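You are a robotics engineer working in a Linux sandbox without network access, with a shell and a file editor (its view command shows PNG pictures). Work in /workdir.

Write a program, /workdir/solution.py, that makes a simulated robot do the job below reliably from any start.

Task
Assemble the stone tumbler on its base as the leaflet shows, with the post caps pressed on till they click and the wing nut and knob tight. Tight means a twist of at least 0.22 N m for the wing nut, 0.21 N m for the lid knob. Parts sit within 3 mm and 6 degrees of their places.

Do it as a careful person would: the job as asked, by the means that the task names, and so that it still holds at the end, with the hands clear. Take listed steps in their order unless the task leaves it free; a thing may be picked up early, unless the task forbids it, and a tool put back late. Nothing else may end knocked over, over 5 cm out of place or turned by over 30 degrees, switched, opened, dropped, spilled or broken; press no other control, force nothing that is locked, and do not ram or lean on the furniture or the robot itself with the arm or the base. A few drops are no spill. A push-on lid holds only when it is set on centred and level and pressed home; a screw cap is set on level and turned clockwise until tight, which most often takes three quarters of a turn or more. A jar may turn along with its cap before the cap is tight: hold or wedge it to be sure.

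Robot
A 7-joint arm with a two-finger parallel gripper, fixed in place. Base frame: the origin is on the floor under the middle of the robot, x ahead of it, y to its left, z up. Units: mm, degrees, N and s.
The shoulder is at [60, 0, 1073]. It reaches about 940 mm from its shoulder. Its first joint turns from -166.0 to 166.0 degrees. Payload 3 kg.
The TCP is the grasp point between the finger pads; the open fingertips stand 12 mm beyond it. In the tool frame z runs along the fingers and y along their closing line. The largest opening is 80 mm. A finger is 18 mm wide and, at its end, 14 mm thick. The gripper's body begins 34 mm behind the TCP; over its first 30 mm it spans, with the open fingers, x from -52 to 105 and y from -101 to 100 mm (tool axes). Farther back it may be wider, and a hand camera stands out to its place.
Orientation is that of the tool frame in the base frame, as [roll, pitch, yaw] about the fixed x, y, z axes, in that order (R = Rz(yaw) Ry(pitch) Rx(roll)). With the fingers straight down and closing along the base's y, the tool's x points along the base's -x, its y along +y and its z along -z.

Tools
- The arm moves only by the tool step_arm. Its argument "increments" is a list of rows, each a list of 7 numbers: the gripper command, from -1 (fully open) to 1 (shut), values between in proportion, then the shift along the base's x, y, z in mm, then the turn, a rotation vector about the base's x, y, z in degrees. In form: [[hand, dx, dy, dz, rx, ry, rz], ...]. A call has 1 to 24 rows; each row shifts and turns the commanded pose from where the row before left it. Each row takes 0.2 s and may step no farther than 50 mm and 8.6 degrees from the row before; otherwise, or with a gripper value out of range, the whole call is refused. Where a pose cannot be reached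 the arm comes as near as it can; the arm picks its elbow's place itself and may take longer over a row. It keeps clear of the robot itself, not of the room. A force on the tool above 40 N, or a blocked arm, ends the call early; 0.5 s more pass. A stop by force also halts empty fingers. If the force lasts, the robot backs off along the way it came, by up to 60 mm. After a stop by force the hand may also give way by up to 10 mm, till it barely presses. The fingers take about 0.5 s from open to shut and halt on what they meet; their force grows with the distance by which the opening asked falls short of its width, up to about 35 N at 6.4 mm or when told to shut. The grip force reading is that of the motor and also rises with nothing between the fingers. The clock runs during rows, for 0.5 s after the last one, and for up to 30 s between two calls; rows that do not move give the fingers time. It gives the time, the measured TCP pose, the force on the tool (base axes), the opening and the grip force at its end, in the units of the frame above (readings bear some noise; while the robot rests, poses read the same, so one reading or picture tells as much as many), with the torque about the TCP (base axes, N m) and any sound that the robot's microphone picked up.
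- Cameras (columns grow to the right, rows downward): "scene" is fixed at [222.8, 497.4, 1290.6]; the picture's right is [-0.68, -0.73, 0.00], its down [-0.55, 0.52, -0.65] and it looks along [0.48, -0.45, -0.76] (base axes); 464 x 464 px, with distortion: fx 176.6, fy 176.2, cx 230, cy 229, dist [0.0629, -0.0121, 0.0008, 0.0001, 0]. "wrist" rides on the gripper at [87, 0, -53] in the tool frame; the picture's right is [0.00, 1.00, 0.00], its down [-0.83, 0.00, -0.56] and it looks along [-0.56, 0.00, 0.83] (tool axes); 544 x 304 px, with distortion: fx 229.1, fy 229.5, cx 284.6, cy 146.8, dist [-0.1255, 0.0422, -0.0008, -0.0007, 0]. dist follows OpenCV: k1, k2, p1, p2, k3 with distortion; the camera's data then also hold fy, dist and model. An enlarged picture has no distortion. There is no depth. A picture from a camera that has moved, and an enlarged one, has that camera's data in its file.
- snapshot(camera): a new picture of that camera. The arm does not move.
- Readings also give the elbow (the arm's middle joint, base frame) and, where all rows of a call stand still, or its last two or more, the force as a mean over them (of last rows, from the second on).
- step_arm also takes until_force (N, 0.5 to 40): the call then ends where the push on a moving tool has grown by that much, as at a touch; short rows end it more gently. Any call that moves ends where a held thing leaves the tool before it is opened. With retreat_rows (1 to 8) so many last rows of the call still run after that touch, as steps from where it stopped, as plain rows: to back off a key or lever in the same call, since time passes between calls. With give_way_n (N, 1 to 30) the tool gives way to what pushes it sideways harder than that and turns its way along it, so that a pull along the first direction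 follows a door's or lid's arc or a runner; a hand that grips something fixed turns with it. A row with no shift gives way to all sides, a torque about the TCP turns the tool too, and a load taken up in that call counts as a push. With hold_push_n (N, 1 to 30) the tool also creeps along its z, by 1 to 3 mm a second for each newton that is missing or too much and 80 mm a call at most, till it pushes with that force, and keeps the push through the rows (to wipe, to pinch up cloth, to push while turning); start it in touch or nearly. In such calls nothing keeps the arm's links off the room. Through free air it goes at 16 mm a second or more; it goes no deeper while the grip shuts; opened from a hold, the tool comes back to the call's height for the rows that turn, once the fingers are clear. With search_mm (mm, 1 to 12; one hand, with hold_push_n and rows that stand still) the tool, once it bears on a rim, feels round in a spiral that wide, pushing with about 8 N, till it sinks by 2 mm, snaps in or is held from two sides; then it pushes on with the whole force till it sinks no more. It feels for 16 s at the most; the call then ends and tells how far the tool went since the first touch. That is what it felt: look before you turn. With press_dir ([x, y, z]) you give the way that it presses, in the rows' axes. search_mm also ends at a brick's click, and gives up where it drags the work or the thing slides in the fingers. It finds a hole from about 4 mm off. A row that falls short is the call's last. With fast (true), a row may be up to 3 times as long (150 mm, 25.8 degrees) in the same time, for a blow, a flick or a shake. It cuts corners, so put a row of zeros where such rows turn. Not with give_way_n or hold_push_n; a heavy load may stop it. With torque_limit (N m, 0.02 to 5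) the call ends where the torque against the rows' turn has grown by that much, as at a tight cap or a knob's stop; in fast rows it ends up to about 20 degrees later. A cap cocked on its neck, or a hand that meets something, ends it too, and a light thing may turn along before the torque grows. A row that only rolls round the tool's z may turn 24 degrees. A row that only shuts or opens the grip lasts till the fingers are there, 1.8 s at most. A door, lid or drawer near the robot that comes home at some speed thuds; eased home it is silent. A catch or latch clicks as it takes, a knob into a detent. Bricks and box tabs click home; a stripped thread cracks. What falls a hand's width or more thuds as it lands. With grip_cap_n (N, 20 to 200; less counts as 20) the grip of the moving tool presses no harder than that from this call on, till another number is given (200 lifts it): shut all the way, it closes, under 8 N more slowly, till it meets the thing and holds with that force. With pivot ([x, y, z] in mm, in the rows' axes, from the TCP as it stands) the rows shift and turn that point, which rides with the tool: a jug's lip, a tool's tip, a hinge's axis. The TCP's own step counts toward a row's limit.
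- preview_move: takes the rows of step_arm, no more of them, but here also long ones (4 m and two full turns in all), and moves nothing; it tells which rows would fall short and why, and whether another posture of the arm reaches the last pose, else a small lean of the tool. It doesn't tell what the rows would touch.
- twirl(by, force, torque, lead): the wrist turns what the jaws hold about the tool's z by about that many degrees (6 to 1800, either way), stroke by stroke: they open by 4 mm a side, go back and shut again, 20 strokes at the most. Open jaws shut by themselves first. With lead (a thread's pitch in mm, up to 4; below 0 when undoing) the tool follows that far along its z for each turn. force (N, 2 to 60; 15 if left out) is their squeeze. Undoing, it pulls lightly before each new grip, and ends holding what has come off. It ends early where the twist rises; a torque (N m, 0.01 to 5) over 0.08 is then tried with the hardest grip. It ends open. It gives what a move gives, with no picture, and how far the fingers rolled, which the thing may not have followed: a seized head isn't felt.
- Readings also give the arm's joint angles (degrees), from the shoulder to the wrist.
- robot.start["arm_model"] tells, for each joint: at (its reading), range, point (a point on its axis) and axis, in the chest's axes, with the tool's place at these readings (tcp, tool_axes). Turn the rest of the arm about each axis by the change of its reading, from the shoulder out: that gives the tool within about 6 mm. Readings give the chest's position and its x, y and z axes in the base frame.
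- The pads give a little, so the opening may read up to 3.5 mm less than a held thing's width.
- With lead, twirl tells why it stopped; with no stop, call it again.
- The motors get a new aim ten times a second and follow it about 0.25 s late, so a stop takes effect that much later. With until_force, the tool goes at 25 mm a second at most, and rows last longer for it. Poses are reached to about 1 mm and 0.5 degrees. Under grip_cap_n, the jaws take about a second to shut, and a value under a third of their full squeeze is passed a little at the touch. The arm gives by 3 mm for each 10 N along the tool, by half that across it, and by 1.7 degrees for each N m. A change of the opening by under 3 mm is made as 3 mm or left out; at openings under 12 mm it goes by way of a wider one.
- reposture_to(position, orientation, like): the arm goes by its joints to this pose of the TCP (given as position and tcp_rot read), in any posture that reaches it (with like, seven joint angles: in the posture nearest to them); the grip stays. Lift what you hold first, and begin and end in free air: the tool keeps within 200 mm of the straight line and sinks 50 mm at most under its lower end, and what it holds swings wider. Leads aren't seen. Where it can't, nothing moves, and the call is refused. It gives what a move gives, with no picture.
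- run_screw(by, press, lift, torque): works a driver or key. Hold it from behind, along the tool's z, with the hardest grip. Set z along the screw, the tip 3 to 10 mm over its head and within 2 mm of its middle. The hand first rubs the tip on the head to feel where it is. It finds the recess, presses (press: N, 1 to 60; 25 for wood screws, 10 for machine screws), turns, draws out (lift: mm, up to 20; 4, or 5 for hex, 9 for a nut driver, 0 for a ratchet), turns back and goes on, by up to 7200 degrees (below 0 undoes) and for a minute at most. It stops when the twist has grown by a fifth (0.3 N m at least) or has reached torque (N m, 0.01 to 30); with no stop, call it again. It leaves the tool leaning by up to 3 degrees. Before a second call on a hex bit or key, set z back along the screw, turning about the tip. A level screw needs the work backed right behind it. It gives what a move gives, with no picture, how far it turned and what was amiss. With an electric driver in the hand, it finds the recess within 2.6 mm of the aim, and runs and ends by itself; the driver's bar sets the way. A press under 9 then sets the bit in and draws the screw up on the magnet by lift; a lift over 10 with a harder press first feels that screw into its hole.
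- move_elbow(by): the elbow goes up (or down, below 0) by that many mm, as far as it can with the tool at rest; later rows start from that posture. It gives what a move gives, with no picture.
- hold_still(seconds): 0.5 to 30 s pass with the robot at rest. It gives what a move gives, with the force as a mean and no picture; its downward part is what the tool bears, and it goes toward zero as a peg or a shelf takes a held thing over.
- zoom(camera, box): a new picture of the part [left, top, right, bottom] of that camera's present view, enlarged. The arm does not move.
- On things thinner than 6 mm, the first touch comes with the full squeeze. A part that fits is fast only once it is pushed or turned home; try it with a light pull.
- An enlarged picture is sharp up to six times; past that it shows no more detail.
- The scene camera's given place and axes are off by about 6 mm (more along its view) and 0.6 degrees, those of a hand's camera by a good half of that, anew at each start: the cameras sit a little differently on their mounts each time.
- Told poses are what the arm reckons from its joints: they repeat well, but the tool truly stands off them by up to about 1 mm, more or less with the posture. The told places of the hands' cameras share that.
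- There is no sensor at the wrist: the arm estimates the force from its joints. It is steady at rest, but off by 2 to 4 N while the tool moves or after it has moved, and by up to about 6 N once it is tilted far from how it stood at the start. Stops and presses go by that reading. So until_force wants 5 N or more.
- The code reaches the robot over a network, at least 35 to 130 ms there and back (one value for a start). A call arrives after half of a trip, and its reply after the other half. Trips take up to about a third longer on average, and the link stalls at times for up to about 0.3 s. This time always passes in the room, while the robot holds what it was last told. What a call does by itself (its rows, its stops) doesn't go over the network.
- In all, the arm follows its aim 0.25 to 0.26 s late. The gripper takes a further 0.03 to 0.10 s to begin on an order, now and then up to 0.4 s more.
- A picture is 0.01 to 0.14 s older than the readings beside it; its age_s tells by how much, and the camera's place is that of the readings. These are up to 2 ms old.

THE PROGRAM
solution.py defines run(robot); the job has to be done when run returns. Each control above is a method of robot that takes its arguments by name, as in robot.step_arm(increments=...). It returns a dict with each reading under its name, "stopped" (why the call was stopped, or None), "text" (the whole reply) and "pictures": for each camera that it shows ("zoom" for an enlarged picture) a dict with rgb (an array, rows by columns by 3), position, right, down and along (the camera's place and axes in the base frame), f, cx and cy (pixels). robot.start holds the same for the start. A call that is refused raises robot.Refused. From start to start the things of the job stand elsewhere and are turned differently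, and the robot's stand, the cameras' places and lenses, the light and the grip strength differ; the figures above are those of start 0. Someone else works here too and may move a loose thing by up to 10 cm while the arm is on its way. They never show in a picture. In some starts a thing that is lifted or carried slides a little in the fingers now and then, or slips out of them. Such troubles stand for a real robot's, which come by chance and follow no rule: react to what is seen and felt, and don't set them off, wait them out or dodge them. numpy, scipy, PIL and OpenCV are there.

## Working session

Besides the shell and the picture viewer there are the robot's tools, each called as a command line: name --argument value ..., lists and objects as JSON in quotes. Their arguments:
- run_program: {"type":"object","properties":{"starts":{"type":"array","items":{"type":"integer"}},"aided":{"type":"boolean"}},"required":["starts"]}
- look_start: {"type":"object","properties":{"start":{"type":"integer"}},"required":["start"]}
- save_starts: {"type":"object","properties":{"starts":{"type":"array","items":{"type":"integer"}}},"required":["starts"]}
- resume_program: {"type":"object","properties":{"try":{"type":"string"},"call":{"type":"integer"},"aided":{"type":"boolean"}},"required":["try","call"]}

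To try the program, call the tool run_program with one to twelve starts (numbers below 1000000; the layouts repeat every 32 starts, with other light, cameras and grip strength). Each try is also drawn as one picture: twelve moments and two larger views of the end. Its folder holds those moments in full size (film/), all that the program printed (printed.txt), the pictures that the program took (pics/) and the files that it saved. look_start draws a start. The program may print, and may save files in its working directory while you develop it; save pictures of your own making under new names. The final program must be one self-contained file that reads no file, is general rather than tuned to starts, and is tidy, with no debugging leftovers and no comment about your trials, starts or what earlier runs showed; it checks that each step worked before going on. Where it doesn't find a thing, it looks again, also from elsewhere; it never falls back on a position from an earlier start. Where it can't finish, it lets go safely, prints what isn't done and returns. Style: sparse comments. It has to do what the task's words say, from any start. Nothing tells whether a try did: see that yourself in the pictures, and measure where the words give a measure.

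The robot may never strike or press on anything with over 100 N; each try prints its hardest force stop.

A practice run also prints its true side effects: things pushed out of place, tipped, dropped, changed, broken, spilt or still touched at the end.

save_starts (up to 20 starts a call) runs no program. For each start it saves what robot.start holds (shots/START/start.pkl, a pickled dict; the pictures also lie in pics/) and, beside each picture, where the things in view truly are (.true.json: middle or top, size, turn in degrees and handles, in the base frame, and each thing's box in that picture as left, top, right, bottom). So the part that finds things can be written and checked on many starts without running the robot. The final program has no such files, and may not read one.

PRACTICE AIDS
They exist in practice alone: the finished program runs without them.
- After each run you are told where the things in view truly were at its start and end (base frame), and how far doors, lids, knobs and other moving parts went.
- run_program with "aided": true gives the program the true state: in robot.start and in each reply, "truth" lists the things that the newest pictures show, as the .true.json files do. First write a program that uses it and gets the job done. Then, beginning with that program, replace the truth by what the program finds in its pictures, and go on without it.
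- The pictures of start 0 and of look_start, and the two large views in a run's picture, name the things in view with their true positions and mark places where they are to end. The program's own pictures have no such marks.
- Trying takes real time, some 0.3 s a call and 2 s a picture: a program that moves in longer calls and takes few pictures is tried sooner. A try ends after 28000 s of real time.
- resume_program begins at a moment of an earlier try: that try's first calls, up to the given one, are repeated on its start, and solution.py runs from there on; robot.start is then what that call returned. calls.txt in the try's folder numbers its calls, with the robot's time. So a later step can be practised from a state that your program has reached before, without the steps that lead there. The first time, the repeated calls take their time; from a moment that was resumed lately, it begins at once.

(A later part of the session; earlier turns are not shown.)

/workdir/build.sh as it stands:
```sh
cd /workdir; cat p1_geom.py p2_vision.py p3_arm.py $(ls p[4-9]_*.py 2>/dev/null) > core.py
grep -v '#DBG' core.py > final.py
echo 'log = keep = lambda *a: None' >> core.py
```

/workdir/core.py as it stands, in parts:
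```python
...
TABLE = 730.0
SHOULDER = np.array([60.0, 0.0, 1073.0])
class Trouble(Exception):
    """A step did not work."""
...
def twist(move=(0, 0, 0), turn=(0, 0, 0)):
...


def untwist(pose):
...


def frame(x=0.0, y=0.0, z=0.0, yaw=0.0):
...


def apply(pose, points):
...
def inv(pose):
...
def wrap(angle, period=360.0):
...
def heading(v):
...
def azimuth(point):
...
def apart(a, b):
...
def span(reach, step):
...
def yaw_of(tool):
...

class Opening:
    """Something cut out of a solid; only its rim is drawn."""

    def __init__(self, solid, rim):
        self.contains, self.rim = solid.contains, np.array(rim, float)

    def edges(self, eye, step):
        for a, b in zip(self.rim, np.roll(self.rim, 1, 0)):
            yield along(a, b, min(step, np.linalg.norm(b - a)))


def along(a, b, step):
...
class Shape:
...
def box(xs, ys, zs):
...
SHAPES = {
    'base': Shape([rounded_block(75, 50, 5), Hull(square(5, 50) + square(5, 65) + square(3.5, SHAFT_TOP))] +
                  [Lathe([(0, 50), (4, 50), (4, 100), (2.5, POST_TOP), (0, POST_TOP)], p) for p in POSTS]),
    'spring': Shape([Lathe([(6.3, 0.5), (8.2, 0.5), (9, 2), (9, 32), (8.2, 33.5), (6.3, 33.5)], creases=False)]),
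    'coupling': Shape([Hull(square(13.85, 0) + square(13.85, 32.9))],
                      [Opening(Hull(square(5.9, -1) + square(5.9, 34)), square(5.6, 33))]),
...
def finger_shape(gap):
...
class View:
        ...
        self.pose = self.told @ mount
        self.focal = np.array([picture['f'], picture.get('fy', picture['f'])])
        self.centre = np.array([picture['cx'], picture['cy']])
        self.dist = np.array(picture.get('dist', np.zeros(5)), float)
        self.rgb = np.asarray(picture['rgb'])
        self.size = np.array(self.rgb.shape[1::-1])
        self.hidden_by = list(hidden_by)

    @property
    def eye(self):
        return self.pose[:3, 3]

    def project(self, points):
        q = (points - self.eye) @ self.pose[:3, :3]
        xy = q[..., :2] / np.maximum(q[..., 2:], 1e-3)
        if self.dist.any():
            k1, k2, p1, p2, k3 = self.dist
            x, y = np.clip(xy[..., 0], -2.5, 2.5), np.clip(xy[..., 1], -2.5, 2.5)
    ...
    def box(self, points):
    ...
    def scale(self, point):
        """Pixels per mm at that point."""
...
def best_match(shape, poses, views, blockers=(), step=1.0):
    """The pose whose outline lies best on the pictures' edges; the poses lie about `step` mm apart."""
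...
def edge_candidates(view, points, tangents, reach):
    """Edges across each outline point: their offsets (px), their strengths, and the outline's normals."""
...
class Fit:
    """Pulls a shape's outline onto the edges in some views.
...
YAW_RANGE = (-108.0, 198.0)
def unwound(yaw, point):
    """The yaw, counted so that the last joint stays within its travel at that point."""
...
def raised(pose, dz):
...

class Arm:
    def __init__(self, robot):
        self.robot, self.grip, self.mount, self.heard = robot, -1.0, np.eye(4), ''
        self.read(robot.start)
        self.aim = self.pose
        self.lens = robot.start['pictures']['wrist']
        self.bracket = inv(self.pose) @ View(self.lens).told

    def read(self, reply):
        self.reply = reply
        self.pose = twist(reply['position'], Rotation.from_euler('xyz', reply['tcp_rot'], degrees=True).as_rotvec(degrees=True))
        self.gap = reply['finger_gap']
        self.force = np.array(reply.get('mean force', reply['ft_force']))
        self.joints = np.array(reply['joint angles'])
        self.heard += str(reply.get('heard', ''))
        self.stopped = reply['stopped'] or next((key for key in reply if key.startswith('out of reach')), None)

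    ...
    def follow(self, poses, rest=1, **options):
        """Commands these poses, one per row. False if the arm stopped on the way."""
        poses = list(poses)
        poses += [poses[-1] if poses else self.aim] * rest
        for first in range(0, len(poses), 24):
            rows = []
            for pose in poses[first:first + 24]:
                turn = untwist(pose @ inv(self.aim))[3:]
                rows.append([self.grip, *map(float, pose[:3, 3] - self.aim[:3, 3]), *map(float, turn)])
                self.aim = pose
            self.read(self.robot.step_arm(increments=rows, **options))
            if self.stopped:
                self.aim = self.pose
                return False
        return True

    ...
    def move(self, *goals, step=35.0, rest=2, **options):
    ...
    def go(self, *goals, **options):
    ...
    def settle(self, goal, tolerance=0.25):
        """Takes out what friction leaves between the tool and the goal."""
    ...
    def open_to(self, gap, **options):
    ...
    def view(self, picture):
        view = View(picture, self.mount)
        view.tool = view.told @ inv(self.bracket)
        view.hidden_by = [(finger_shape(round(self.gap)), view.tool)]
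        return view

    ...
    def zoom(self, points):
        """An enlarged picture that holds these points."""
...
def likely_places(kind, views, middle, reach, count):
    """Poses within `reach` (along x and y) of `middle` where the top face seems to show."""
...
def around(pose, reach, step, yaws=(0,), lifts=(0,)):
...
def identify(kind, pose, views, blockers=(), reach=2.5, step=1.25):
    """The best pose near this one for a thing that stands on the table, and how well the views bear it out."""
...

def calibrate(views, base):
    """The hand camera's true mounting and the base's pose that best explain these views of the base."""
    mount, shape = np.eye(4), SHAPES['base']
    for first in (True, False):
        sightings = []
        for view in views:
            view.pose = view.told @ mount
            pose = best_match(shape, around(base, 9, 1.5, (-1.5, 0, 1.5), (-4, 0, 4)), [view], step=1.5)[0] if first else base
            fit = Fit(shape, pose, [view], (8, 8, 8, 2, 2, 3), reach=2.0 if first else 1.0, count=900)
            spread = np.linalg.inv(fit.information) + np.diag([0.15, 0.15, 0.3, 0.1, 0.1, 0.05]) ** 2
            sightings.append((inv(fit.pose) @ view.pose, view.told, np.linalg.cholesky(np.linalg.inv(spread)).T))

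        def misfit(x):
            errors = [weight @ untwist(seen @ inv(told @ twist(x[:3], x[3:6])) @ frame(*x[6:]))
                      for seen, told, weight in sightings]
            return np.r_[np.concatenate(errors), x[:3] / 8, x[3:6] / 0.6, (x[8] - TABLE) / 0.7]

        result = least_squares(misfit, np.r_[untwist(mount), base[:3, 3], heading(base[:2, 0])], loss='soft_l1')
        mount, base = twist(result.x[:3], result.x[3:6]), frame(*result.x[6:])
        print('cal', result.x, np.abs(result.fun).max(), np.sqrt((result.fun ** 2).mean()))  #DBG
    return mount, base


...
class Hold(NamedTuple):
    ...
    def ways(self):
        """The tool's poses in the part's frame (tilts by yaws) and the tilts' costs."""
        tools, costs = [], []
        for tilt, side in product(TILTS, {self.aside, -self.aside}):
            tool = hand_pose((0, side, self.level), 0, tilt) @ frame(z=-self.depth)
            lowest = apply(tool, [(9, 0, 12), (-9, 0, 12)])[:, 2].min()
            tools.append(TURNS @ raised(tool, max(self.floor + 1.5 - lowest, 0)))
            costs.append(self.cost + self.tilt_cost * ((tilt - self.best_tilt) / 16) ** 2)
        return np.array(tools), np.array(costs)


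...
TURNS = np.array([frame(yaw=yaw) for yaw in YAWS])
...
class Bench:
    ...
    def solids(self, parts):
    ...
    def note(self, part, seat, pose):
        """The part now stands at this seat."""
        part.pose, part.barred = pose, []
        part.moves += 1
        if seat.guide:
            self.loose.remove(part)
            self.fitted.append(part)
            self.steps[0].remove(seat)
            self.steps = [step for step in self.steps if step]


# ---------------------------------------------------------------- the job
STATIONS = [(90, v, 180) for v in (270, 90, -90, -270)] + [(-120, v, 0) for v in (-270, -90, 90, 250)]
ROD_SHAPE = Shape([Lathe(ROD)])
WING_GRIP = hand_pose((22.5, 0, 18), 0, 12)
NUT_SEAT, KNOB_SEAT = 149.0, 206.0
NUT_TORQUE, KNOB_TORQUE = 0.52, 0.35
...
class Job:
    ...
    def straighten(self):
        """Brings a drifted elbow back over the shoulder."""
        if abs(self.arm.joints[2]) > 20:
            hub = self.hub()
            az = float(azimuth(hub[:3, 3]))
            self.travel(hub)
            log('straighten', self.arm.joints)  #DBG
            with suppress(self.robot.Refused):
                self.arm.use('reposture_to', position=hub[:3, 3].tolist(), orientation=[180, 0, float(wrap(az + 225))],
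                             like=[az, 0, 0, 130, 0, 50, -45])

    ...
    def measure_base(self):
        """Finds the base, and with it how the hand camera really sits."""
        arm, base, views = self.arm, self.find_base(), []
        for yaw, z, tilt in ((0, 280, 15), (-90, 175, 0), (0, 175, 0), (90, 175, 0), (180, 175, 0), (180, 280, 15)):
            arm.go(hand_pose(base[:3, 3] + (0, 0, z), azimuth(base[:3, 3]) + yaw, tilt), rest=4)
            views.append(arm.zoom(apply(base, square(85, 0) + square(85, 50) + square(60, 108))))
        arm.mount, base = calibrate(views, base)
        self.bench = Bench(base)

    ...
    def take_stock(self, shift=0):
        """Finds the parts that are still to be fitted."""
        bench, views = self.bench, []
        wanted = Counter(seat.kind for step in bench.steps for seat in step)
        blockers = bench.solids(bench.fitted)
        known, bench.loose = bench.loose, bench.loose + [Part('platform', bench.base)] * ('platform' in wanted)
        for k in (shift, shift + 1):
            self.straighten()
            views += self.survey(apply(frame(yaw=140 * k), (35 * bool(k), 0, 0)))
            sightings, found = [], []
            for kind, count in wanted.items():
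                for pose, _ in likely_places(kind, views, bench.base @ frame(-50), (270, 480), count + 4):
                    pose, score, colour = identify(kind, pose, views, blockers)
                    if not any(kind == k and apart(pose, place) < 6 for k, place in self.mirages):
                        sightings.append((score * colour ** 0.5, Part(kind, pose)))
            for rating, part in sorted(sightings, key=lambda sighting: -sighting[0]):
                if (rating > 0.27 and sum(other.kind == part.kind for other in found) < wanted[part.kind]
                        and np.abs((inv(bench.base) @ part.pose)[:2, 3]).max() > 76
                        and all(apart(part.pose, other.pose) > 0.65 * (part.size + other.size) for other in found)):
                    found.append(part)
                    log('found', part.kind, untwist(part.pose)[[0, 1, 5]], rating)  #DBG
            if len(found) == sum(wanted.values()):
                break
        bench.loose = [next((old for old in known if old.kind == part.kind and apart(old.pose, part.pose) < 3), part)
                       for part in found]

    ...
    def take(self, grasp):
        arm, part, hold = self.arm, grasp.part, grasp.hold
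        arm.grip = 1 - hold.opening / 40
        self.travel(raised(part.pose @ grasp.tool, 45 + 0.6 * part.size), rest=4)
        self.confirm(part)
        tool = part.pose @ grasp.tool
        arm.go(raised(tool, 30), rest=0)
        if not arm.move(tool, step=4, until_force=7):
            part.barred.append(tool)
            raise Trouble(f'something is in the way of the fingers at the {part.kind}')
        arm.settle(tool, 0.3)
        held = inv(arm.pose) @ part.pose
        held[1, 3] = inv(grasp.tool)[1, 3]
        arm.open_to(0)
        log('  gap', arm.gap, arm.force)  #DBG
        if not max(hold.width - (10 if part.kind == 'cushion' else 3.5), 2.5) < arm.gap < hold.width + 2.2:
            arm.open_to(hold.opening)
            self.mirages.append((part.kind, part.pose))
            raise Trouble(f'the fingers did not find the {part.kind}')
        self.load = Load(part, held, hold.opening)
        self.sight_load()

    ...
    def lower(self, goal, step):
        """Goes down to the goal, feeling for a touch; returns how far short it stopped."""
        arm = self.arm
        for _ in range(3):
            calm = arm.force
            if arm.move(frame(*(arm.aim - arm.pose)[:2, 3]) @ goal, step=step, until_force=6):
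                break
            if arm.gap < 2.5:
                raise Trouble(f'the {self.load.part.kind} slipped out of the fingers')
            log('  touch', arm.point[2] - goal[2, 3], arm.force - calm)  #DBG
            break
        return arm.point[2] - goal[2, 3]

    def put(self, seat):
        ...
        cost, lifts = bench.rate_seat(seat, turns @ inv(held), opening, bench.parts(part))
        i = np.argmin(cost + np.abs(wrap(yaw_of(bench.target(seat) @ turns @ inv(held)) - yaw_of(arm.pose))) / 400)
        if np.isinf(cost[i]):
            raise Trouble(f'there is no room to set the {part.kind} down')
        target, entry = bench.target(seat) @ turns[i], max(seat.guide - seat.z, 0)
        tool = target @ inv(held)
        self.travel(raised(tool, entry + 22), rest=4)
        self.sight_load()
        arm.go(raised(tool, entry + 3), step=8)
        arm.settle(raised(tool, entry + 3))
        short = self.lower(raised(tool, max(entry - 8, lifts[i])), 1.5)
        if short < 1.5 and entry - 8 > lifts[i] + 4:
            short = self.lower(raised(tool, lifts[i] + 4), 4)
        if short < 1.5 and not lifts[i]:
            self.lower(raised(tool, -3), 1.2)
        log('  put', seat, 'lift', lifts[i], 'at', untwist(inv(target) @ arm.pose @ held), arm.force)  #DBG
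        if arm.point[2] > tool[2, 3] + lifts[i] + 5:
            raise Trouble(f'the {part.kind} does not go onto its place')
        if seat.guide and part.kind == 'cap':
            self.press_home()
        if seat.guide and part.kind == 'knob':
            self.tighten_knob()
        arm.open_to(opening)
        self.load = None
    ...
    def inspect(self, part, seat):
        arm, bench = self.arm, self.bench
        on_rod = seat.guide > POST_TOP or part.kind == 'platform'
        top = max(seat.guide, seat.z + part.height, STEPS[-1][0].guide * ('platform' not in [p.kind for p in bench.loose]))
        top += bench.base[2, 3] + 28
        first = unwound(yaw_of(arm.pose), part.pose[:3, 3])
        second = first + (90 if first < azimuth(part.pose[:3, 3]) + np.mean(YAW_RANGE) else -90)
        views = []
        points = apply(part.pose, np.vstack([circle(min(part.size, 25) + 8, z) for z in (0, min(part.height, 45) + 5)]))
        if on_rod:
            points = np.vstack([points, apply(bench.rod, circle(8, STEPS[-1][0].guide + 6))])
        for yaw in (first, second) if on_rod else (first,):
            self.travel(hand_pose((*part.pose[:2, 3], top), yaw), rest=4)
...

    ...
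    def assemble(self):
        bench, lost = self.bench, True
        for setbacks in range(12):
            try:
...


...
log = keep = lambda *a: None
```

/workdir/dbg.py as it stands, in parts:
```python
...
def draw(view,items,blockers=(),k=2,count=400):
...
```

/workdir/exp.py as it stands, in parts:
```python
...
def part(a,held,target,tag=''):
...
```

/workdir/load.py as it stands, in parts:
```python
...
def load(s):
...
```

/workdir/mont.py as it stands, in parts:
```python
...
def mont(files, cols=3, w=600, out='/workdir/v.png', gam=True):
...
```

run_program --starts '[0,9,13,1]' --aided true

```text
start 0: the program ran to its end; ended at 71 s after 39 calls; force stops 0; side effects: none; picture: runs/030_start0/film.png
truly, at the start (base frame, mm): drive coupling middle [406.0, 40.0, 746.0], turned -154.0 degrees; coil spring middle [524.0, 30.0, 747.0], turned 138.0 degrees; coil spring middle [461.0, 331.0, 747.0], turned 34.0 degrees; coil spring middle [580.0, 379.0, 747.0], turned -102.0 degrees; coil spring middle [413.0, 138.0, 747.0], turned -177.0 degrees; bowl platform middle [648.0, -36.0, 794.0], turned 118.0 degrees; bowl cushion middle [483.0, -38.0, 735.0], turned -90.0 degrees; tumbler bowl middle [634.0, 498.0, 767.0], turned 92.0 degrees; steel spacer middle [539.0, 96.0, 735.0], turned 68.0 degrees; bowl lid middle [447.0, 454.0, 744.0], turned -94.0 degrees; nylon washer middle [483.0, 192.0, 735.0], turned 141.0 degrees; post cap middle [703.0, 317.0, 740.0], turned -6.0 degrees; post cap middle [468.0, 64.0, 740.0], turned -159.0 degrees; post cap middle [452.0, 104.0, 740.0], turned 83.0 degrees; post cap middle [380.0, -7.0, 740.0], turned 79.0 degrees; wing nut middle [655.0, 92.0, 739.0], turned -16.0 degrees
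truly, at the end (base frame, mm): drive coupling middle [406.0, 40.0, 746.0], turned -154.0 degrees; coil spring middle [524.0, 30.0, 747.0], turned 138.0 degrees; coil spring middle [461.0, 331.0, 747.0], turned 34.0 degrees; coil spring middle [580.0, 379.0, 747.0], turned -102.0 degrees; coil spring middle [413.0, 138.0, 747.0], turned -177.0 degrees; bowl platform middle [648.0, -36.0, 794.0], turned 118.0 degrees; bowl cushion middle [483.0, -38.0, 735.0], turned -90.0 degrees; tumbler bowl middle [634.0, 498.0, 767.0], turned 92.0 degrees; steel spacer middle [539.0, 96.0, 735.0], turned 68.0 degrees; bowl lid middle [447.0, 454.0, 744.0], turned -94.0 degrees; nylon washer middle [483.0, 192.0, 735.0], turned 141.0 degrees; post cap middle [703.0, 317.0, 740.0], turned -6.0 degrees; post cap middle [468.0, 64.0, 740.0], turned -159.0 degrees; post cap middle [452.0, 104.0, 740.0], turned 83.0 degrees; post cap middle [380.0, -7.0, 740.0], turned 79.0 degrees; wing nut middle [655.0, 92.0, 739.0], turned -16.0 degrees
[ 1.65  2.95 -3.04  0.27 -0.01 -0.07] [597.65 223.89 729.45   0.     0.    -0.13] touch [730. 730. 730.] [1.1  5.12 7.61]

start 9: the program ran to its end; ended at 76 s after 39 calls; force stops 0; side effects: none; picture: runs/030_start9/film.png
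truly, at the start (base frame, mm): drive coupling middle [295.0, 412.0, 746.0], turned -101.0 degrees; coil spring middle [415.0, 452.0, 747.0], turned -10.0 degrees; coil spring middle [471.0, 518.0, 747.0], turned 24.0 degrees; coil spring middle [429.0, 645.0, 747.0], turned -152.0 degrees; coil spring middle [319.0, 297.0, 747.0], turned -78.0 degrees; bowl platform middle [573.0, 447.0, 794.0], turned -34.0 degrees; bowl cushion middle [399.0, 725.0, 735.0], turned -145.0 degrees; tumbler bowl middle [191.0, 837.0, 767.0], turned -119.0 degrees; steel spacer middle [261.0, 369.0, 735.0], turned -36.0 degrees; bowl lid middle [39.0, 679.0, 744.0], turned 24.0 degrees; nylon washer middle [429.0, 293.0, 735.0], turned 35.0 degrees; post cap middle [128.0, 568.0, 740.0], turned -145.0 degrees; post cap middle [194.0, 476.0, 740.0], turned 28.0 degrees; post cap middle [350.0, 438.0, 740.0], turned 127.0 degrees; post cap middle [293.0, 334.0, 740.0], turned -93.0 degrees; wing nut middle [452.0, 356.0, 739.0], turned 85.0 degrees
truly, at the end (base frame, mm): drive coupling middle [295.0, 412.0, 746.0], turned -101.0 degrees; coil spring middle [415.0, 452.0, 747.0], turned -10.0 degrees; coil spring middle [471.0, 518.0, 747.0], turned 24.0 degrees; coil spring middle [429.0, 645.0, 747.0], turned -152.0 degrees; coil spring middle [319.0, 297.0, 747.0], turned -78.0 degrees; bowl platform middle [573.0, 447.0, 794.0], turned -34.0 degrees; bowl cushion middle [399.0, 725.0, 735.0], turned -145.0 degrees; tumbler bowl middle [191.0, 837.0, 767.0], turned -119.0 degrees; steel spacer middle [261.0, 369.0, 735.0], turned -36.0 degrees; bowl lid middle [39.0, 679.0, 744.0], turned 24.0 degrees; nylon washer middle [429.0, 293.0, 735.0], turned 35.0 degrees; post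 cap middle [128.0, 568.0, 740.0], turned -145.0 degrees; post cap middle [194.0, 476.0, 740.0], turned 28.0 degrees; post cap middle [350.0, 438.0, 740.0], turned 127.0 degrees; post cap middle [293.0, 334.0, 740.0], turned -93.0 degrees; wing nut middle [452.0, 356.0, 739.0], turned 85.0 degrees
[ 3.51 -0.35  7.39  0.25  0.36 -0.48] [334.49 582.26 729.33   0.     0.    45.05] touch [729.8 729.8 729.8] [1.6  5.11 7.27]

start 13: the program ran to its end; ended at 75 s after 39 calls; force stops 0; side effects: none; picture: runs/030_start13/film.png
truly, at the start (base frame, mm): drive coupling middle [456.0, 270.0, 746.0], turned 99.0 degrees; coil spring middle [504.0, 306.0, 747.0], turned -168.0 degrees; coil spring middle [456.0, 334.0, 747.0], turned -7.0 degrees; coil spring middle [549.0, 399.0, 747.0], turned 73.0 degrees; coil spring middle [626.0, -17.0, 747.0], turned 89.0 degrees; bowl platform middle [745.0, 11.0, 794.0], turned -46.0 degrees; bowl cushion middle [594.0, 78.0, 735.0], turned 101.0 degrees; tumbler bowl middle [729.0, 512.0, 767.0], turned 87.0 degrees; steel spacer middle [568.0, -92.0, 735.0], turned 56.0 degrees; bowl lid middle [531.0, 579.0, 744.0], turned -33.0 degrees; nylon washer middle [495.0, -14.0, 735.0], turned 96.0 degrees; post cap middle [533.0, 228.0, 740.0], turned -122.0 degrees; post cap middle [451.0, -29.0, 740.0], turned 125.0 degrees; post cap middle [462.0, 102.0, 740.0], turned 110.0 degrees; post cap middle [511.0, 136.0, 740.0], turned -8.0 degrees; wing nut middle [547.0, 288.0, 739.0], turned -89.0 degrees
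truly, at the end (base frame, mm): drive coupling middle [456.0, 270.0, 746.0], turned 99.0 degrees; coil spring middle [456.0, 334.0, 747.0], turned -7.0 degrees; coil spring middle [626.0, -17.0, 747.0], turned 89.0 degrees; bowl platform middle [745.0, 11.0, 794.0], turned -46.0 degrees; bowl cushion middle [594.0, 78.0, 735.0], turned 101.0 degrees; tumbler bowl middle [729.0, 512.0, 767.0], turned 87.0 degrees; steel spacer middle [568.0, -92.0, 735.0], turned 56.0 degrees; bowl lid middle [531.0, 579.0, 744.0], turned -33.0 degrees; nylon washer middle [495.0, -14.0, 735.0], turned 96.0 degrees; lid knob middle [507.0, 46.0, 739.0], turned 77.0 degrees; leaflet middle [972.0, 497.0, 863.0], turned -90.0 degrees
[ 5.23 -0.4  -0.16 -0.53  0.18 -0.31] [648.71 275.15 729.98   0.     0.     0.08] touch [731.1 731.1 731.1] [0.2  4.05 6.36]

start 1: the program ran to its end; ended at 74 s after 39 calls; force stops 0; side effects: none; picture: runs/030_start1/film.png
truly, at the start (base frame, mm): drive coupling middle [561.0, -58.0, 746.0], turned 56.0 degrees; coil spring middle [438.0, -260.0, 747.0], turned -131.0 degrees; coil spring middle [737.0, -41.0, 747.0], turned -151.0 degrees; coil spring middle [457.0, -125.0, 747.0], turned -142.0 degrees; coil spring middle [751.0, -301.0, 747.0], turned -147.0 degrees; bowl platform middle [543.0, -413.0, 794.0], turned 66.0 degrees; bowl cushion middle [359.0, -351.0, 735.0], turned 156.0 degrees; tumbler bowl middle [830.0, -176.0, 767.0], turned 46.0 degrees; steel spacer middle [298.0, -288.0, 735.0], turned -144.0 degrees; bowl lid middle [765.0, 97.0, 744.0], turned 36.0 degrees; nylon washer middle [508.0, -102.0, 735.0], turned 176.0 degrees; post cap middle [467.0, -295.0, 740.0], turned 174.0 degrees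; post cap middle [434.0, -163.0, 740.0], turned -76.0 degrees; post cap middle [650.0, -316.0, 740.0], turned 55.0 degrees; post cap middle [598.0, -308.0, 740.0], turned 120.0 degrees; wing nut middle [314.0, -208.0, 739.0], turned 11.0 degrees
truly, at the end (base frame, mm): drive coupling middle [561.0, -58.0, 746.0], turned 56.0 degrees; coil spring middle [438.0, -260.0, 747.0], turned -131.0 degrees; coil spring middle [737.0, -41.0, 747.0], turned -151.0 degrees; coil spring middle [457.0, -125.0, 747.0], turned -142.0 degrees; coil spring middle [751.0, -301.0, 747.0], turned -147.0 degrees; bowl platform middle [543.0, -413.0, 794.0], turned 66.0 degrees; bowl cushion middle [359.0, -351.0, 735.0], turned 156.0 degrees; tumbler bowl middle [830.0, -176.0, 767.0], turned 46.0 degrees; steel spacer middle [298.0, -288.0, 735.0], turned -144.0 degrees; bowl lid middle [765.0, 97.0, 744.0], turned 36.0 degrees; nylon washer middle [508.0, -102.0, 735.0], turned 176.0 degrees; post cap middle [467.0, -295.0, 740.0], turned 174.0 degrees; post cap middle [434.0, -163.0, 740.0], turned -76.0 degrees; post cap middle [650.0, -316.0, 740.0], turned 55.0 degrees; post cap middle [598.0, -308.0, 740.0], turned 120.0 degrees; wing nut middle [314.0, -208.0, 739.0], turned 11.0 degrees
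[-1.18 -2.23 -2.67 -0.06  0.02  0.24] [ 652.71 -191.86  729.97    0.      0.    -45.03] touch [730.1 730.1 730.1] [1.2  4.85 7.34]
```

```bash
cd /workdir && cat > t13.py <<'E'
from dbg import *
from scipy.optimize import minimize
Ds=[pickle.load(open(f'runs/030_start{s}/cal.pkl','rb')) for s in (0,9,13,1)]
def tips(p,g):
    a,z0,z1,yp,yo=p
    return Shape([box((-a,a),(s*(g/2+y0),s*(g/2+y1)),(z0,z1)) for s in (1,-1) for y0,y1 in ((0,yp),(yp,yo))])
class Lines:
    def __init__(s,L): s.L=L
    def contains(s,p): return np.zeros(p.shape[:-1],bool)
    def edges(s,eye,step):
        for a,b in s.L: yield along(np.array(a,float),np.array(b,float),step)
def lines(p,g):
    a,z0,z1,yp,yo=p; L=[]
    for s in (1,-1):
        y=lambda d:s*(g/2+d)
        L+=[((a,y(1.5),z1),(a,y(yo-1),z1)),((a,y(1.5),z0),(a,y(yp-1),z0)),((-a,y(1.5),z0),(-a,y(yp-2),z0)),((a,y(yp),z0+1),(a,y(yp),z1-1)),((a,y(yo),z0+1),(a,y(yo),z1-1))]
    return Shape([Lines(L)])
ims=[]
for D in Ds:
    dz=D['touch'][0]-62-D['B'][2,3] if D['touch'][0]>780 else 0
    for g,v in D['f']:
        v.pose=frame(z=dz)@v.told@D['mount']
p=np.array([8.7,-4,11.5,8.3,13.7]); d=np.zeros((4,3))
for reach in (16,8,4,3):
    obs=[]
    for i,D in enumerate(Ds):
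        for g,v in D['f']:
            P,T=lines(p,g).edges(None,.5); P=apply(v.tool,P+d[i]); T=T@v.tool[:3,:3].T
            o,s,n=edge_candidates(v,P,T,reach*v.scale(P.mean(0))/8); k=(s*np.exp(-(o/reach/1.5)**2)).argmax(1); r=np.arange(len(k))
            obs.append((i,g,v,v.project(P)+n*o[r,k,None],n,s[r,k],p.copy()))
    def res(x):
        out=[]
        for i,g,v,uv,n,s,p0 in obs:
            S=lines(x[:5],g).solids[0].L; S0=lines(p0,g).solids[0].L; P=[]
            for (a,b),(a0,b0) in zip(S,S0):
                m=int(np.linalg.norm(np.subtract(b0,a0))/.5+.5); P.append(np.array(a)+(np.arange(m)[:,None]+.5)/m*np.subtract(b,a))
            out.append(((v.project(apply(v.tool,np.vstack(P)+x[5:].reshape(4,3)[i]))-uv)*n).sum(1)*s)
        dd=x[5:].reshape(4,3); return np.r_[np.concatenate(out),dd[:,0].mean()*30,dd[:,2].mean()*30]
    r=least_squares(res,np.r_[p,d.ravel()],loss='soft_l1',f_scale=.5); p=r.x[:5]; d=r.x[5:].reshape(4,3); print(p,d.tolist() if 0 else d.ravel(),np.median(np.abs(r.fun)))
for i,D in enumerate(Ds):
    for g,v in D['f'][1:]: ims.append(draw(v,[(lines(p,g),v.tool@frame(*d[i]))]))
mont(ims,4,470,gam=False)
E
python3 t13.py
```

```text
[ 8.51 -6.39  8.38  8.12 12.92] [ 3.17 -0.24 -1.07  1.57  0.02  2.45  2.57 -0.27 -0.89  3.07  0.63 -0.48] 0.8681223788507569
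[ 8.49 -6.43  8.16  8.13 12.92] [ 3.24 -0.26 -1.11  1.57  0.02  2.7   2.76 -0.3  -0.99  3.39  0.66 -0.6 ] 0.6927712589256612
[ 8.51 -6.35  8.25  8.12 12.95] [ 3.06 -0.28 -1.08  1.42  0.    2.72  2.72 -0.31 -1.05  3.23  0.64 -0.59] 0.5120976148010149
[ 8.53 -6.28  8.34  8.11 12.94] [ 2.9  -0.28 -1.05  1.36 -0.01  2.68  2.58 -0.35 -1.04  3.11  0.66 -0.59] 0.3246814460327503
```

View /workdir/v.png

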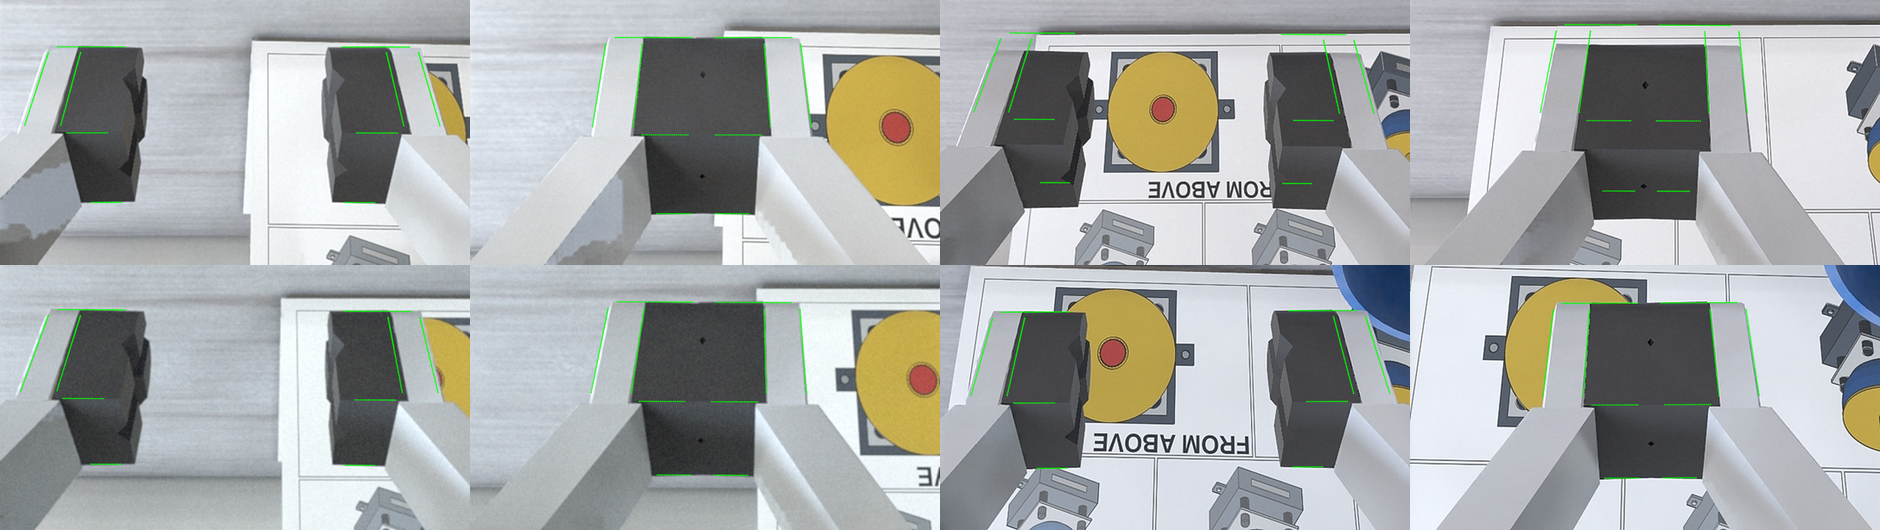

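```bash
cd /workdir && sed -i 's/^p=np.array(\[8.7,-4,11.5,8.3,13.7\])/for D in Ds: D["f"]=D["f"][:2]\np=np.array([8.5,-3.5,11.3,9.1,13.9])/; s/D\[.f.\]\[1:\]: ims/D["f"]: ims/; s/for reach in (16,8,4,3)/for reach in (10,8,4,3,3)/; s/mean()\*30/mean()*300/g' t13.py && python3 t13.py
```

```text
[ 8.75 -3.66 11.05  9.42 14.23] [ 0.52 -0.24 -1.16 -0.87 -0.05  1.7  -0.02 -0.35  0.68  0.37  0.64 -1.22] 0.6160137254896826
[ 8.8  -4.14 10.94  9.45 14.25] [ 0.54 -0.25 -1.64 -0.99 -0.05  2.   -0.14 -0.36  1.01  0.59  0.77 -1.37] 0.43649825146589116
[ 8.78 -4.14 10.93  9.46 14.26] [ 0.51 -0.26 -1.73 -0.98 -0.05  2.09 -0.13 -0.35  1.    0.6   0.77 -1.37] 0.3442061602432249
[ 8.77 -4.13 10.94  9.46 14.26] [ 0.5  -0.26 -1.75 -0.98 -0.06  2.14 -0.12 -0.35  0.99  0.6   0.77 -1.38] 0.31880485096262223
[ 8.77 -4.12 10.95  9.46 14.26] [ 0.5  -0.26 -1.76 -0.97 -0.05  2.17 -0.13 -0.35  0.98  0.6   0.77 -1.39] 0.3101399341382593
```

View /workdir/v.png

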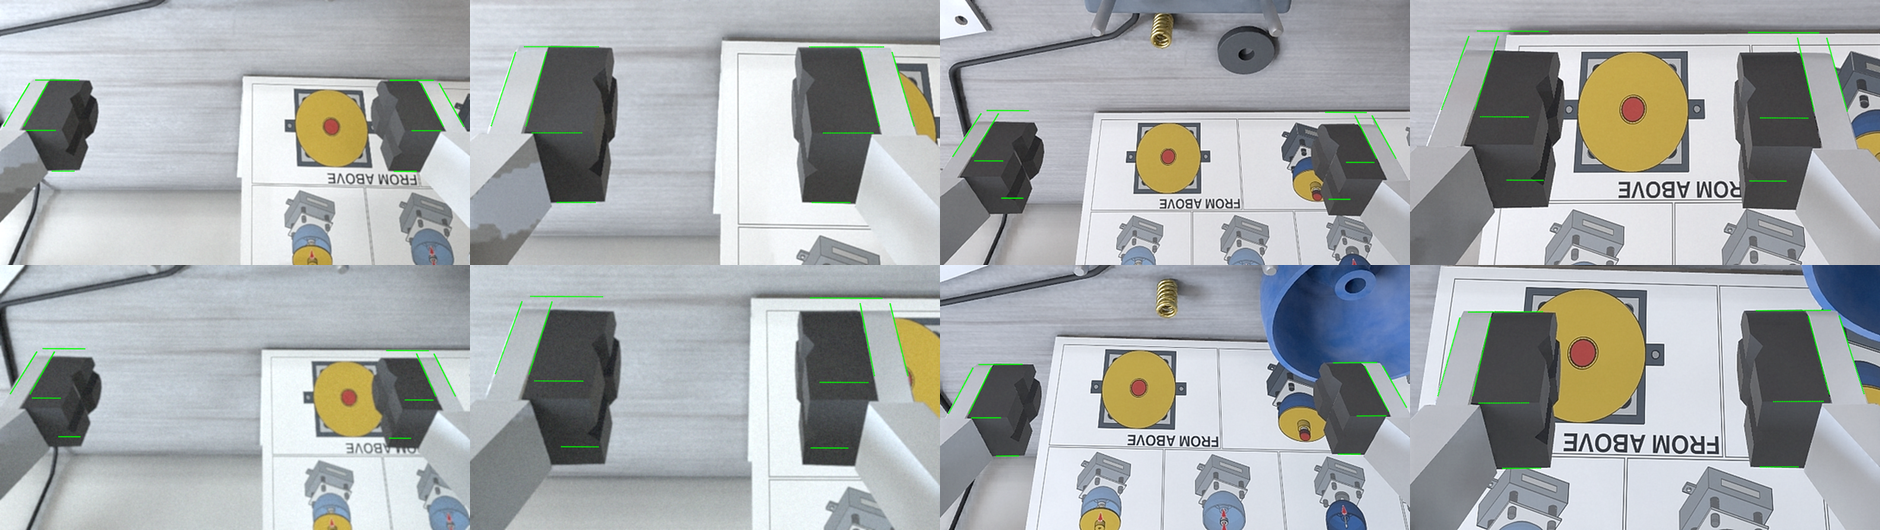

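```bash
cd /workdir && sed -i 's/p=np.array(\[8.5,-3.5,11.3,9.1,13.9\])/p=np.array([8.77,-6.1,9.0,9.46,14.26])/' t13.py && python3 t13.py
```

```text
[ 8.77 -5.81  9.29  9.47 14.33] [ 0.45 -0.25 -0.07 -0.95 -0.06 -0.19 -0.15 -0.36  0.03  0.64  0.73  0.23] 0.41199956308347974
[ 8.77 -5.8   9.31  9.46 14.29] [ 0.5  -0.26 -0.08 -0.94 -0.05 -0.21 -0.13 -0.36  0.01  0.58  0.76  0.29] 0.4017167218632191
[ 8.78 -5.8   9.29  9.46 14.27] [ 0.49 -0.26 -0.08 -0.93 -0.05 -0.22 -0.13 -0.35  0.01  0.57  0.77  0.29] 0.3741119353951411
[ 8.78 -5.79  9.29  9.46 14.26] [ 0.47 -0.25 -0.07 -0.92 -0.05 -0.22 -0.13 -0.35  0.01  0.58  0.77  0.29] 0.3606669416082439
[ 8.78 -5.79  9.29  9.46 14.26] [ 0.47 -0.25 -0.07 -0.92 -0.05 -0.22 -0.13 -0.35  0.01  0.58  0.77  0.29] 0.3629161905197993
```

```bash
cd /workdir
python3 - <<'E'
s=open('p1_geom.py').read()
s=s.replace('''class Opening:
    """Something cut out of a solid; only its rim is drawn."""

    def __init__(self, solid, rim):
        self.contains, self.rim = solid.contains, np.array(rim, float)

    def edges(self, eye, step):
        for a, b in zip(self.rim, np.roll(self.rim, 1, 0)):
            yield along(a, b, min(step, np.linalg.norm(b - a)))
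''','''class Wire:
    """Lines without a body."""

    def __init__(self, lines):
        self.lines = np.array(lines, float)

    def contains(self, points):
        return np.zeros(points.shape[:-1], bool)

    def edges(self, eye, step):
        for a, b in self.lines:
            yield along(a, b, min(step, np.linalg.norm(b - a)))


class Opening(Wire):
    """Something cut out of a solid; only its rim is drawn."""

    def __init__(self, solid, rim):
        super().__init__(list(zip(rim, np.roll(rim, 1, 0))))
        self.contains = solid.contains
''')
s+='''

def pad_lines(gap):
    """The crisp edges of the fingertips."""
    x, top, tip = 8.8, -5.8, 9.3
    lines = np.array([[(x, 1.5, tip), (x, 13.2, tip)], [(x, 1.5, top), (x, 8.5, top)], [(-x, 1.5, top), (-x, 7.5, top)],
                      *([(x, y, top + 1), (x, y, tip - 1)] for y in (9.46, 14.26))]) + (0, gap / 2, 0)
    return Shape([Wire(lines), Wire(lines * (1, -1, 1))])
'''
open('p1_geom.py','w').write(s)

s=open('p4_find.py').read()
i=s.index('def calibrate')
s=s[:i]+'''def sight_fingers(view):
    """The fingers' true place in the frame of the told tool pose."""
    shape = pad_lines(view.gap)
    poses = around(view.tool, 2.4, 0.4, lifts=span(3.2, 0.4))
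    fit = Fit(shape, best_match(shape, poses, [view], step=0.4)[0], [view], (2, 2, 2, 0, 0, 0), reach=0.5)
    return (inv(view.tool) @ fit.pose)[:3, 3]


def calibrate(views, base, finger_views):
    """The hand camera's mounting, the fingers' offset and the base's pose that best explain these views."""
    mount, shape, fingers = np.eye(4), SHAPES['base'], []
    for first in (True, False):
        sightings = []
        for view in views:
            view.pose = view.told @ mount
            pose = best_match(shape, around(base, 9, 1.5, (-1.5, 0, 1.5), (-4, 0, 4)), [view], step=1.5)[0] if first else base
            fit = Fit(shape, pose, [view], (8, 8, 8, 2, 2, 3), reach=2.0 if first else 1.0, count=900)
            spread = np.linalg.inv(fit.information) + np.diag([0.15, 0.15, 0.3, 0.1, 0.1, 0.05]) ** 2
            sightings.append((inv(fit.pose) @ view.pose, view.told, np.linalg.cholesky(np.linalg.inv(spread)).T))
        for view in [] if first else finger_views:
            view.pose, view.hidden_by = view.told @ mount, []
            fingers.append((apply(inv(view.pose) @ view.tool, sight_fingers(view)), inv(view.tool) @ view.told))

        def offsets(mount):
            return np.array([apply(bracket @ mount, seen) for seen, bracket in fingers]).reshape(-1, 3)

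        def misfit(x):
            mount = twist(x[:3], x[3:6])
            errors = [weight @ untwist(seen @ inv(told @ mount) @ frame(*x[6:])) for seen, told, weight in sightings]
            return np.r_[np.concatenate(errors), (offsets(mount) / (1, 1, 0.15)).ravel(),
                         x[:3] / 8, x[3:6] / 0.6, (x[8] - TABLE) / 0.7]

        result = least_squares(misfit, np.r_[untwist(mount), base[:3, 3], heading(base[:2, 0])], loss='soft_l1')
        mount, base = twist(result.x[:3], result.x[3:6]), frame(*result.x[6:])
        log('cal', result.x, np.abs(result.fun).max(), np.sqrt((result.fun ** 2).mean()), offsets(mount).ravel())  #DBG
    return mount, frame(*offsets(mount).mean(0)[:2].clip(-1.2, 1.2)), base
'''
open('p4_find.py','w').write(s)

s=open('p3_arm.py').read()
s=s.replace('''class Arm:
    def __init__(self, robot):
        self.robot, self.grip, self.mount, self.heard = robot, -1.0, np.eye(4), ''
''','''class Arm:
    """`pose` and `aim` are those of the fingers, which stand `offset` off the told TCP."""

    def __init__(self, robot):
        self.robot, self.grip, self.heard = robot, -1.0, ''
        self.mount = self.offset = np.eye(4)
''')
s=s.replace('''        self.pose = twist(reply['position'], Rotation.from_euler('xyz', reply['tcp_rot'], degrees=True).as_rotvec(degrees=True))
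''','''        turn = Rotation.from_euler('xyz', reply['tcp_rot'], degrees=True)
        self.pose = twist(reply['position'], turn.as_rotvec(degrees=True)) @ self.offset
''')
s=s.replace('''    @property
    def point(self):''','''    def adjust(self, mount, offset):
        self.mount, self.offset = mount, offset
        self.pose, self.aim, self.bracket = self.pose @ offset, self.aim @ offset, inv(offset) @ self.bracket

    @property
    def point(self):''')
s=s.replace('''                turn = untwist(pose @ inv(self.aim))[3:]
                rows.append([self.grip, *map(float, pose[:3, 3] - self.aim[:3, 3]), *map(float, turn)])
''','''                shift = ((pose - self.aim) @ inv(self.offset))[:3, 3]
                rows.append([self.grip, *shift.tolist(), *untwist(pose @ inv(self.aim))[3:].tolist()])
''')
s=s.replace("        view.tool = view.told @ inv(self.bracket)\n","        view.tool, view.gap = view.told @ inv(self.bracket), self.gap\n")
s=s.replace("        self.joints = np.array(reply['joint angles'])\n","")
open('p3_arm.py','w').write(s)

s=open('p5_plan.py').read()
s=s.replace("""            lowest = apply(tool, [(9, 0, 12), (-9, 0, 12)])[:, 2].min()
            tools.append(TURNS @ raised(tool, max(self.floor + 1.5 - lowest, 0)))""","""            lowest = apply(tool, [(9, 0, 12), (-9, 0, 12)])[:, 2].min()
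            tools.append(TURNS @ raised(tool, max(self.floor + 2 - lowest, 0)))""")
open('p5_plan.py','w').write(s)

s=open('p6_job.py').read()
s=s.replace("""        if abs(self.arm.joints[2]) > 20:
""","""        elbow = apply(frame(yaw=-azimuth(self.arm.point)), self.arm.reply['elbow'] - SHOULDER)
        if abs(elbow[1]) > 110:
""").replace("log('straighten', self.arm.joints)","log('straighten', elbow)")
s=s.replace("""        arm.mount, base = calibrate(views, base)
""","""        fingers = []
        for gap in (30, 55):
            arm.open_to(gap)
            fingers.append(arm.zoom(apply(arm.pose, list(product((-12, 12), (-gap / 2 - 20, gap / 2 + 20), (-10, 14))))))
        arm.open_to(80)
        mount, offset, base = calibrate(views, base, fingers)
        arm.adjust(mount, offset)
""")
s=s.replace("""                for pose, _ in likely_places(kind, views, bench.base @ frame(-50), (270, 480), count + 4):
                    pose, score, colour = identify(kind, pose, views, blockers)
                    if not any(kind == k and apart(pose, place) < 6 for k, place in self.mirages):
""","""                places = [pose for pose, _ in likely_places(kind, views, bench.base @ TABLE_MIDDLE, TABLE_REACH, count + 6)]
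                for pose in places + [old.pose for old in known if old.kind == kind]:
                    pose, score, colour = identify(kind, pose, views, blockers)
                    if not any(kind == other and apart(pose, place) < 6 for other, place in self.mirages):
""")
s=s.replace("ROD_SHAPE =","TABLE_MIDDLE, TABLE_REACH = frame(-15, 65), (235, 435)\nROD_SHAPE =")
s=s.replace("""        arm.open_to(0)
        log('  gap'""","""        arm.open_to(0)
        if arm.stopped:
            arm.open_to(hold.opening)
            part.barred.append(tool)
            raise Trouble(f'the fingers caught on something at the {part.kind}')
        log('  gap'""")
s=s.replace("""        for _ in range(3):
            calm = arm.force
            if arm.move(frame(*(arm.aim - arm.pose)[:2, 3]) @ goal, step=step, until_force=6):
                break
            if arm.gap < 2.5:
                raise Trouble(f'the {self.load.part.kind} slipped out of the fingers')
            log('  touch', arm.point[2] - goal[2, 3], arm.force - calm)  #DBG
            break
        return arm.point[2] - goal[2, 3]
""","""        calm = arm.force  #DBG
        arm.move(raised(arm.aim, goal[2, 3] - arm.aim[2, 3]), step=step, until_force=6)
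        if arm.gap < 2.5:
            raise Trouble(f'the {self.load.part.kind} slipped out of the fingers')
        if arm.stopped: log('  touch', arm.point[2] - goal[2, 3], arm.force - calm)  #DBG
        return arm.point[2] - goal[2, 3]

    def enter(self, tool, entry, depth):
        \"\"\"Feels for the top of a post or of the rod until the part is `depth` down on it.\"\"\"
        arm = self.arm
        for x, y in NUDGES:
            nudged = frame(*apply(frame(yaw=yaw_of(tool)), (x, y, 0))) @ tool
            arm.go(raised(arm.aim, max(tool[2, 3] + entry + 3 - arm.point[2], 0)), raised(nudged, entry + 3), step=8)
            arm.settle(raised(nudged, entry + 3))
            if self.lower(raised(nudged, entry - depth), 1.5) < 1.2:
                return
            log('  missed', x, y)  #DBG
        raise Trouble(f'the {self.load.part.kind} does not go onto its place')
""")
s=s.replace("""        arm.go(raised(tool, entry + 3), step=8)
        arm.settle(raised(tool, entry + 3))
        short = self.lower(raised(tool, max(entry - 8, lifts[i])), 1.5)
        if short < 1.5 and entry - 8 > lifts[i] + 4:
            short = self.lower(raised(tool, lifts[i] + 4), 4)
        if short < 1.5 and not lifts[i]:
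            self.lower(raised(tool, -3), 1.2)
""","""        if seat.guide:
            self.enter(tool, entry, min(entry - lifts[i] - 1, 7))
        for _ in range(3):
            if arm.point[2] > tool[2, 3] + lifts[i] + 5:
                self.lower(raised(tool, lifts[i] + 3.5), 4)
        self.lower(raised(tool, lifts[i] or -3), 1.2)
""")
s=s.replace("NUT_SEAT, KNOB_SEAT","NUDGES = [(0, 0), (1.4, 0), (-1.4, 0), (0, 1.3), (0, -1.3), (2.8, 0), (-2.8, 0), *product((1.8, -1.8), (1.5, -1.5))]\nNUT_SEAT, KNOB_SEAT")
s=s.replace("""        first = unwound(yaw_of(arm.pose), part.pose[:3, 3])
        second = first + (90 if first < azimuth(part.pose[:3, 3]) + np.mean(YAW_RANGE) else -90)
""","""        yaws = [yaw_of(arm.pose)]
        if on_rod:
            middle = azimuth(part.pose[:3, 3]) + np.mean(YAW_RANGE)
            side = np.copysign(90, wrap(yaws[0] - middle))
            yaws = [middle + side, middle - side]
""").replace("for yaw in (first, second) if on_rod else (first,):","for yaw in yaws:")
s=s.replace("for setbacks in range(12)","for setbacks in range(5)")
open('p6_job.py','w').write(s)
E
sh build.sh; cat > solution.py <<'E'
import sys; sys.path.insert(0,'/workdir')
from devrun import run
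E
python3 - <<'E'
import core
from dbg import *
core.log=print
for s in (0,9,13,1):
    D=pickle.load(open(f'runs/030_start{s}/cal.pkl','rb'))
    for g,v in D['f']: v.gap=g
    for v in D['cal']: v.hidden_by=[(finger_shape(80),v.tool)]
    m,o,B=calibrate(D['cal'],D['B0'],[v for g,v in D['f'][:2]]); print('   ',B[2,3],D['touch'][0]-62)
E
```

```text
cal [  1.65   2.94  -3.04   0.27  -0.01  -0.07 597.65 223.89 729.43  -0.13] 3.2412442819842084 0.8945192361060561 []
cal [  1.68   3.32  -3.42   0.3   -0.01  -0.07 597.66 223.89 729.89  -0.13] 2.9980886640854902 0.8356311563824128 [ 0.43 -0.3   0.02  0.38 -0.21  0.01]
    729.885781260612 730.0
cal [  3.52  -0.35   7.39   0.25   0.36  -0.48 334.49 582.26 729.33  45.05] 2.2443777054016283 0.7637364201150463 []
cal [  3.51  -0.26   7.15   0.24   0.36  -0.49 334.48 582.25 729.58  45.06] 2.5892887848311004 0.7496037327826333 [-0.81 -0.1  -0.   -0.93 -0.03  0.02]
    729.5768657170506 729.8
cal [  5.16  -0.36  -0.14  -0.52   0.19  -0.3  648.73 275.15 729.95   0.07] 2.695746338562144 1.0341624452704605 []
cal [  5.21   0.4   -1.1   -0.48   0.19  -0.33 648.69 275.15 731.05   0.12] 3.1735021518897226 1.031284762534464 [-0.08 -0.34 -0.03 -0.39 -0.35  0.09]
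    731.0509818435288 731.1
cal [  -1.17   -2.23   -2.66   -0.06    0.02    0.24  652.71 -191.86  729.96  -45.03] 2.279852396220696 0.6448810108924228 []
cal [  -1.23   -1.9    -2.99   -0.03    0.03    0.25  652.71 -191.87  730.34  -45.04] 2.317979763811301 0.640121242521223 [0.54 0.64 0.03 0.54 0.75 0.  ]
    730.3372799388461 730.1
```

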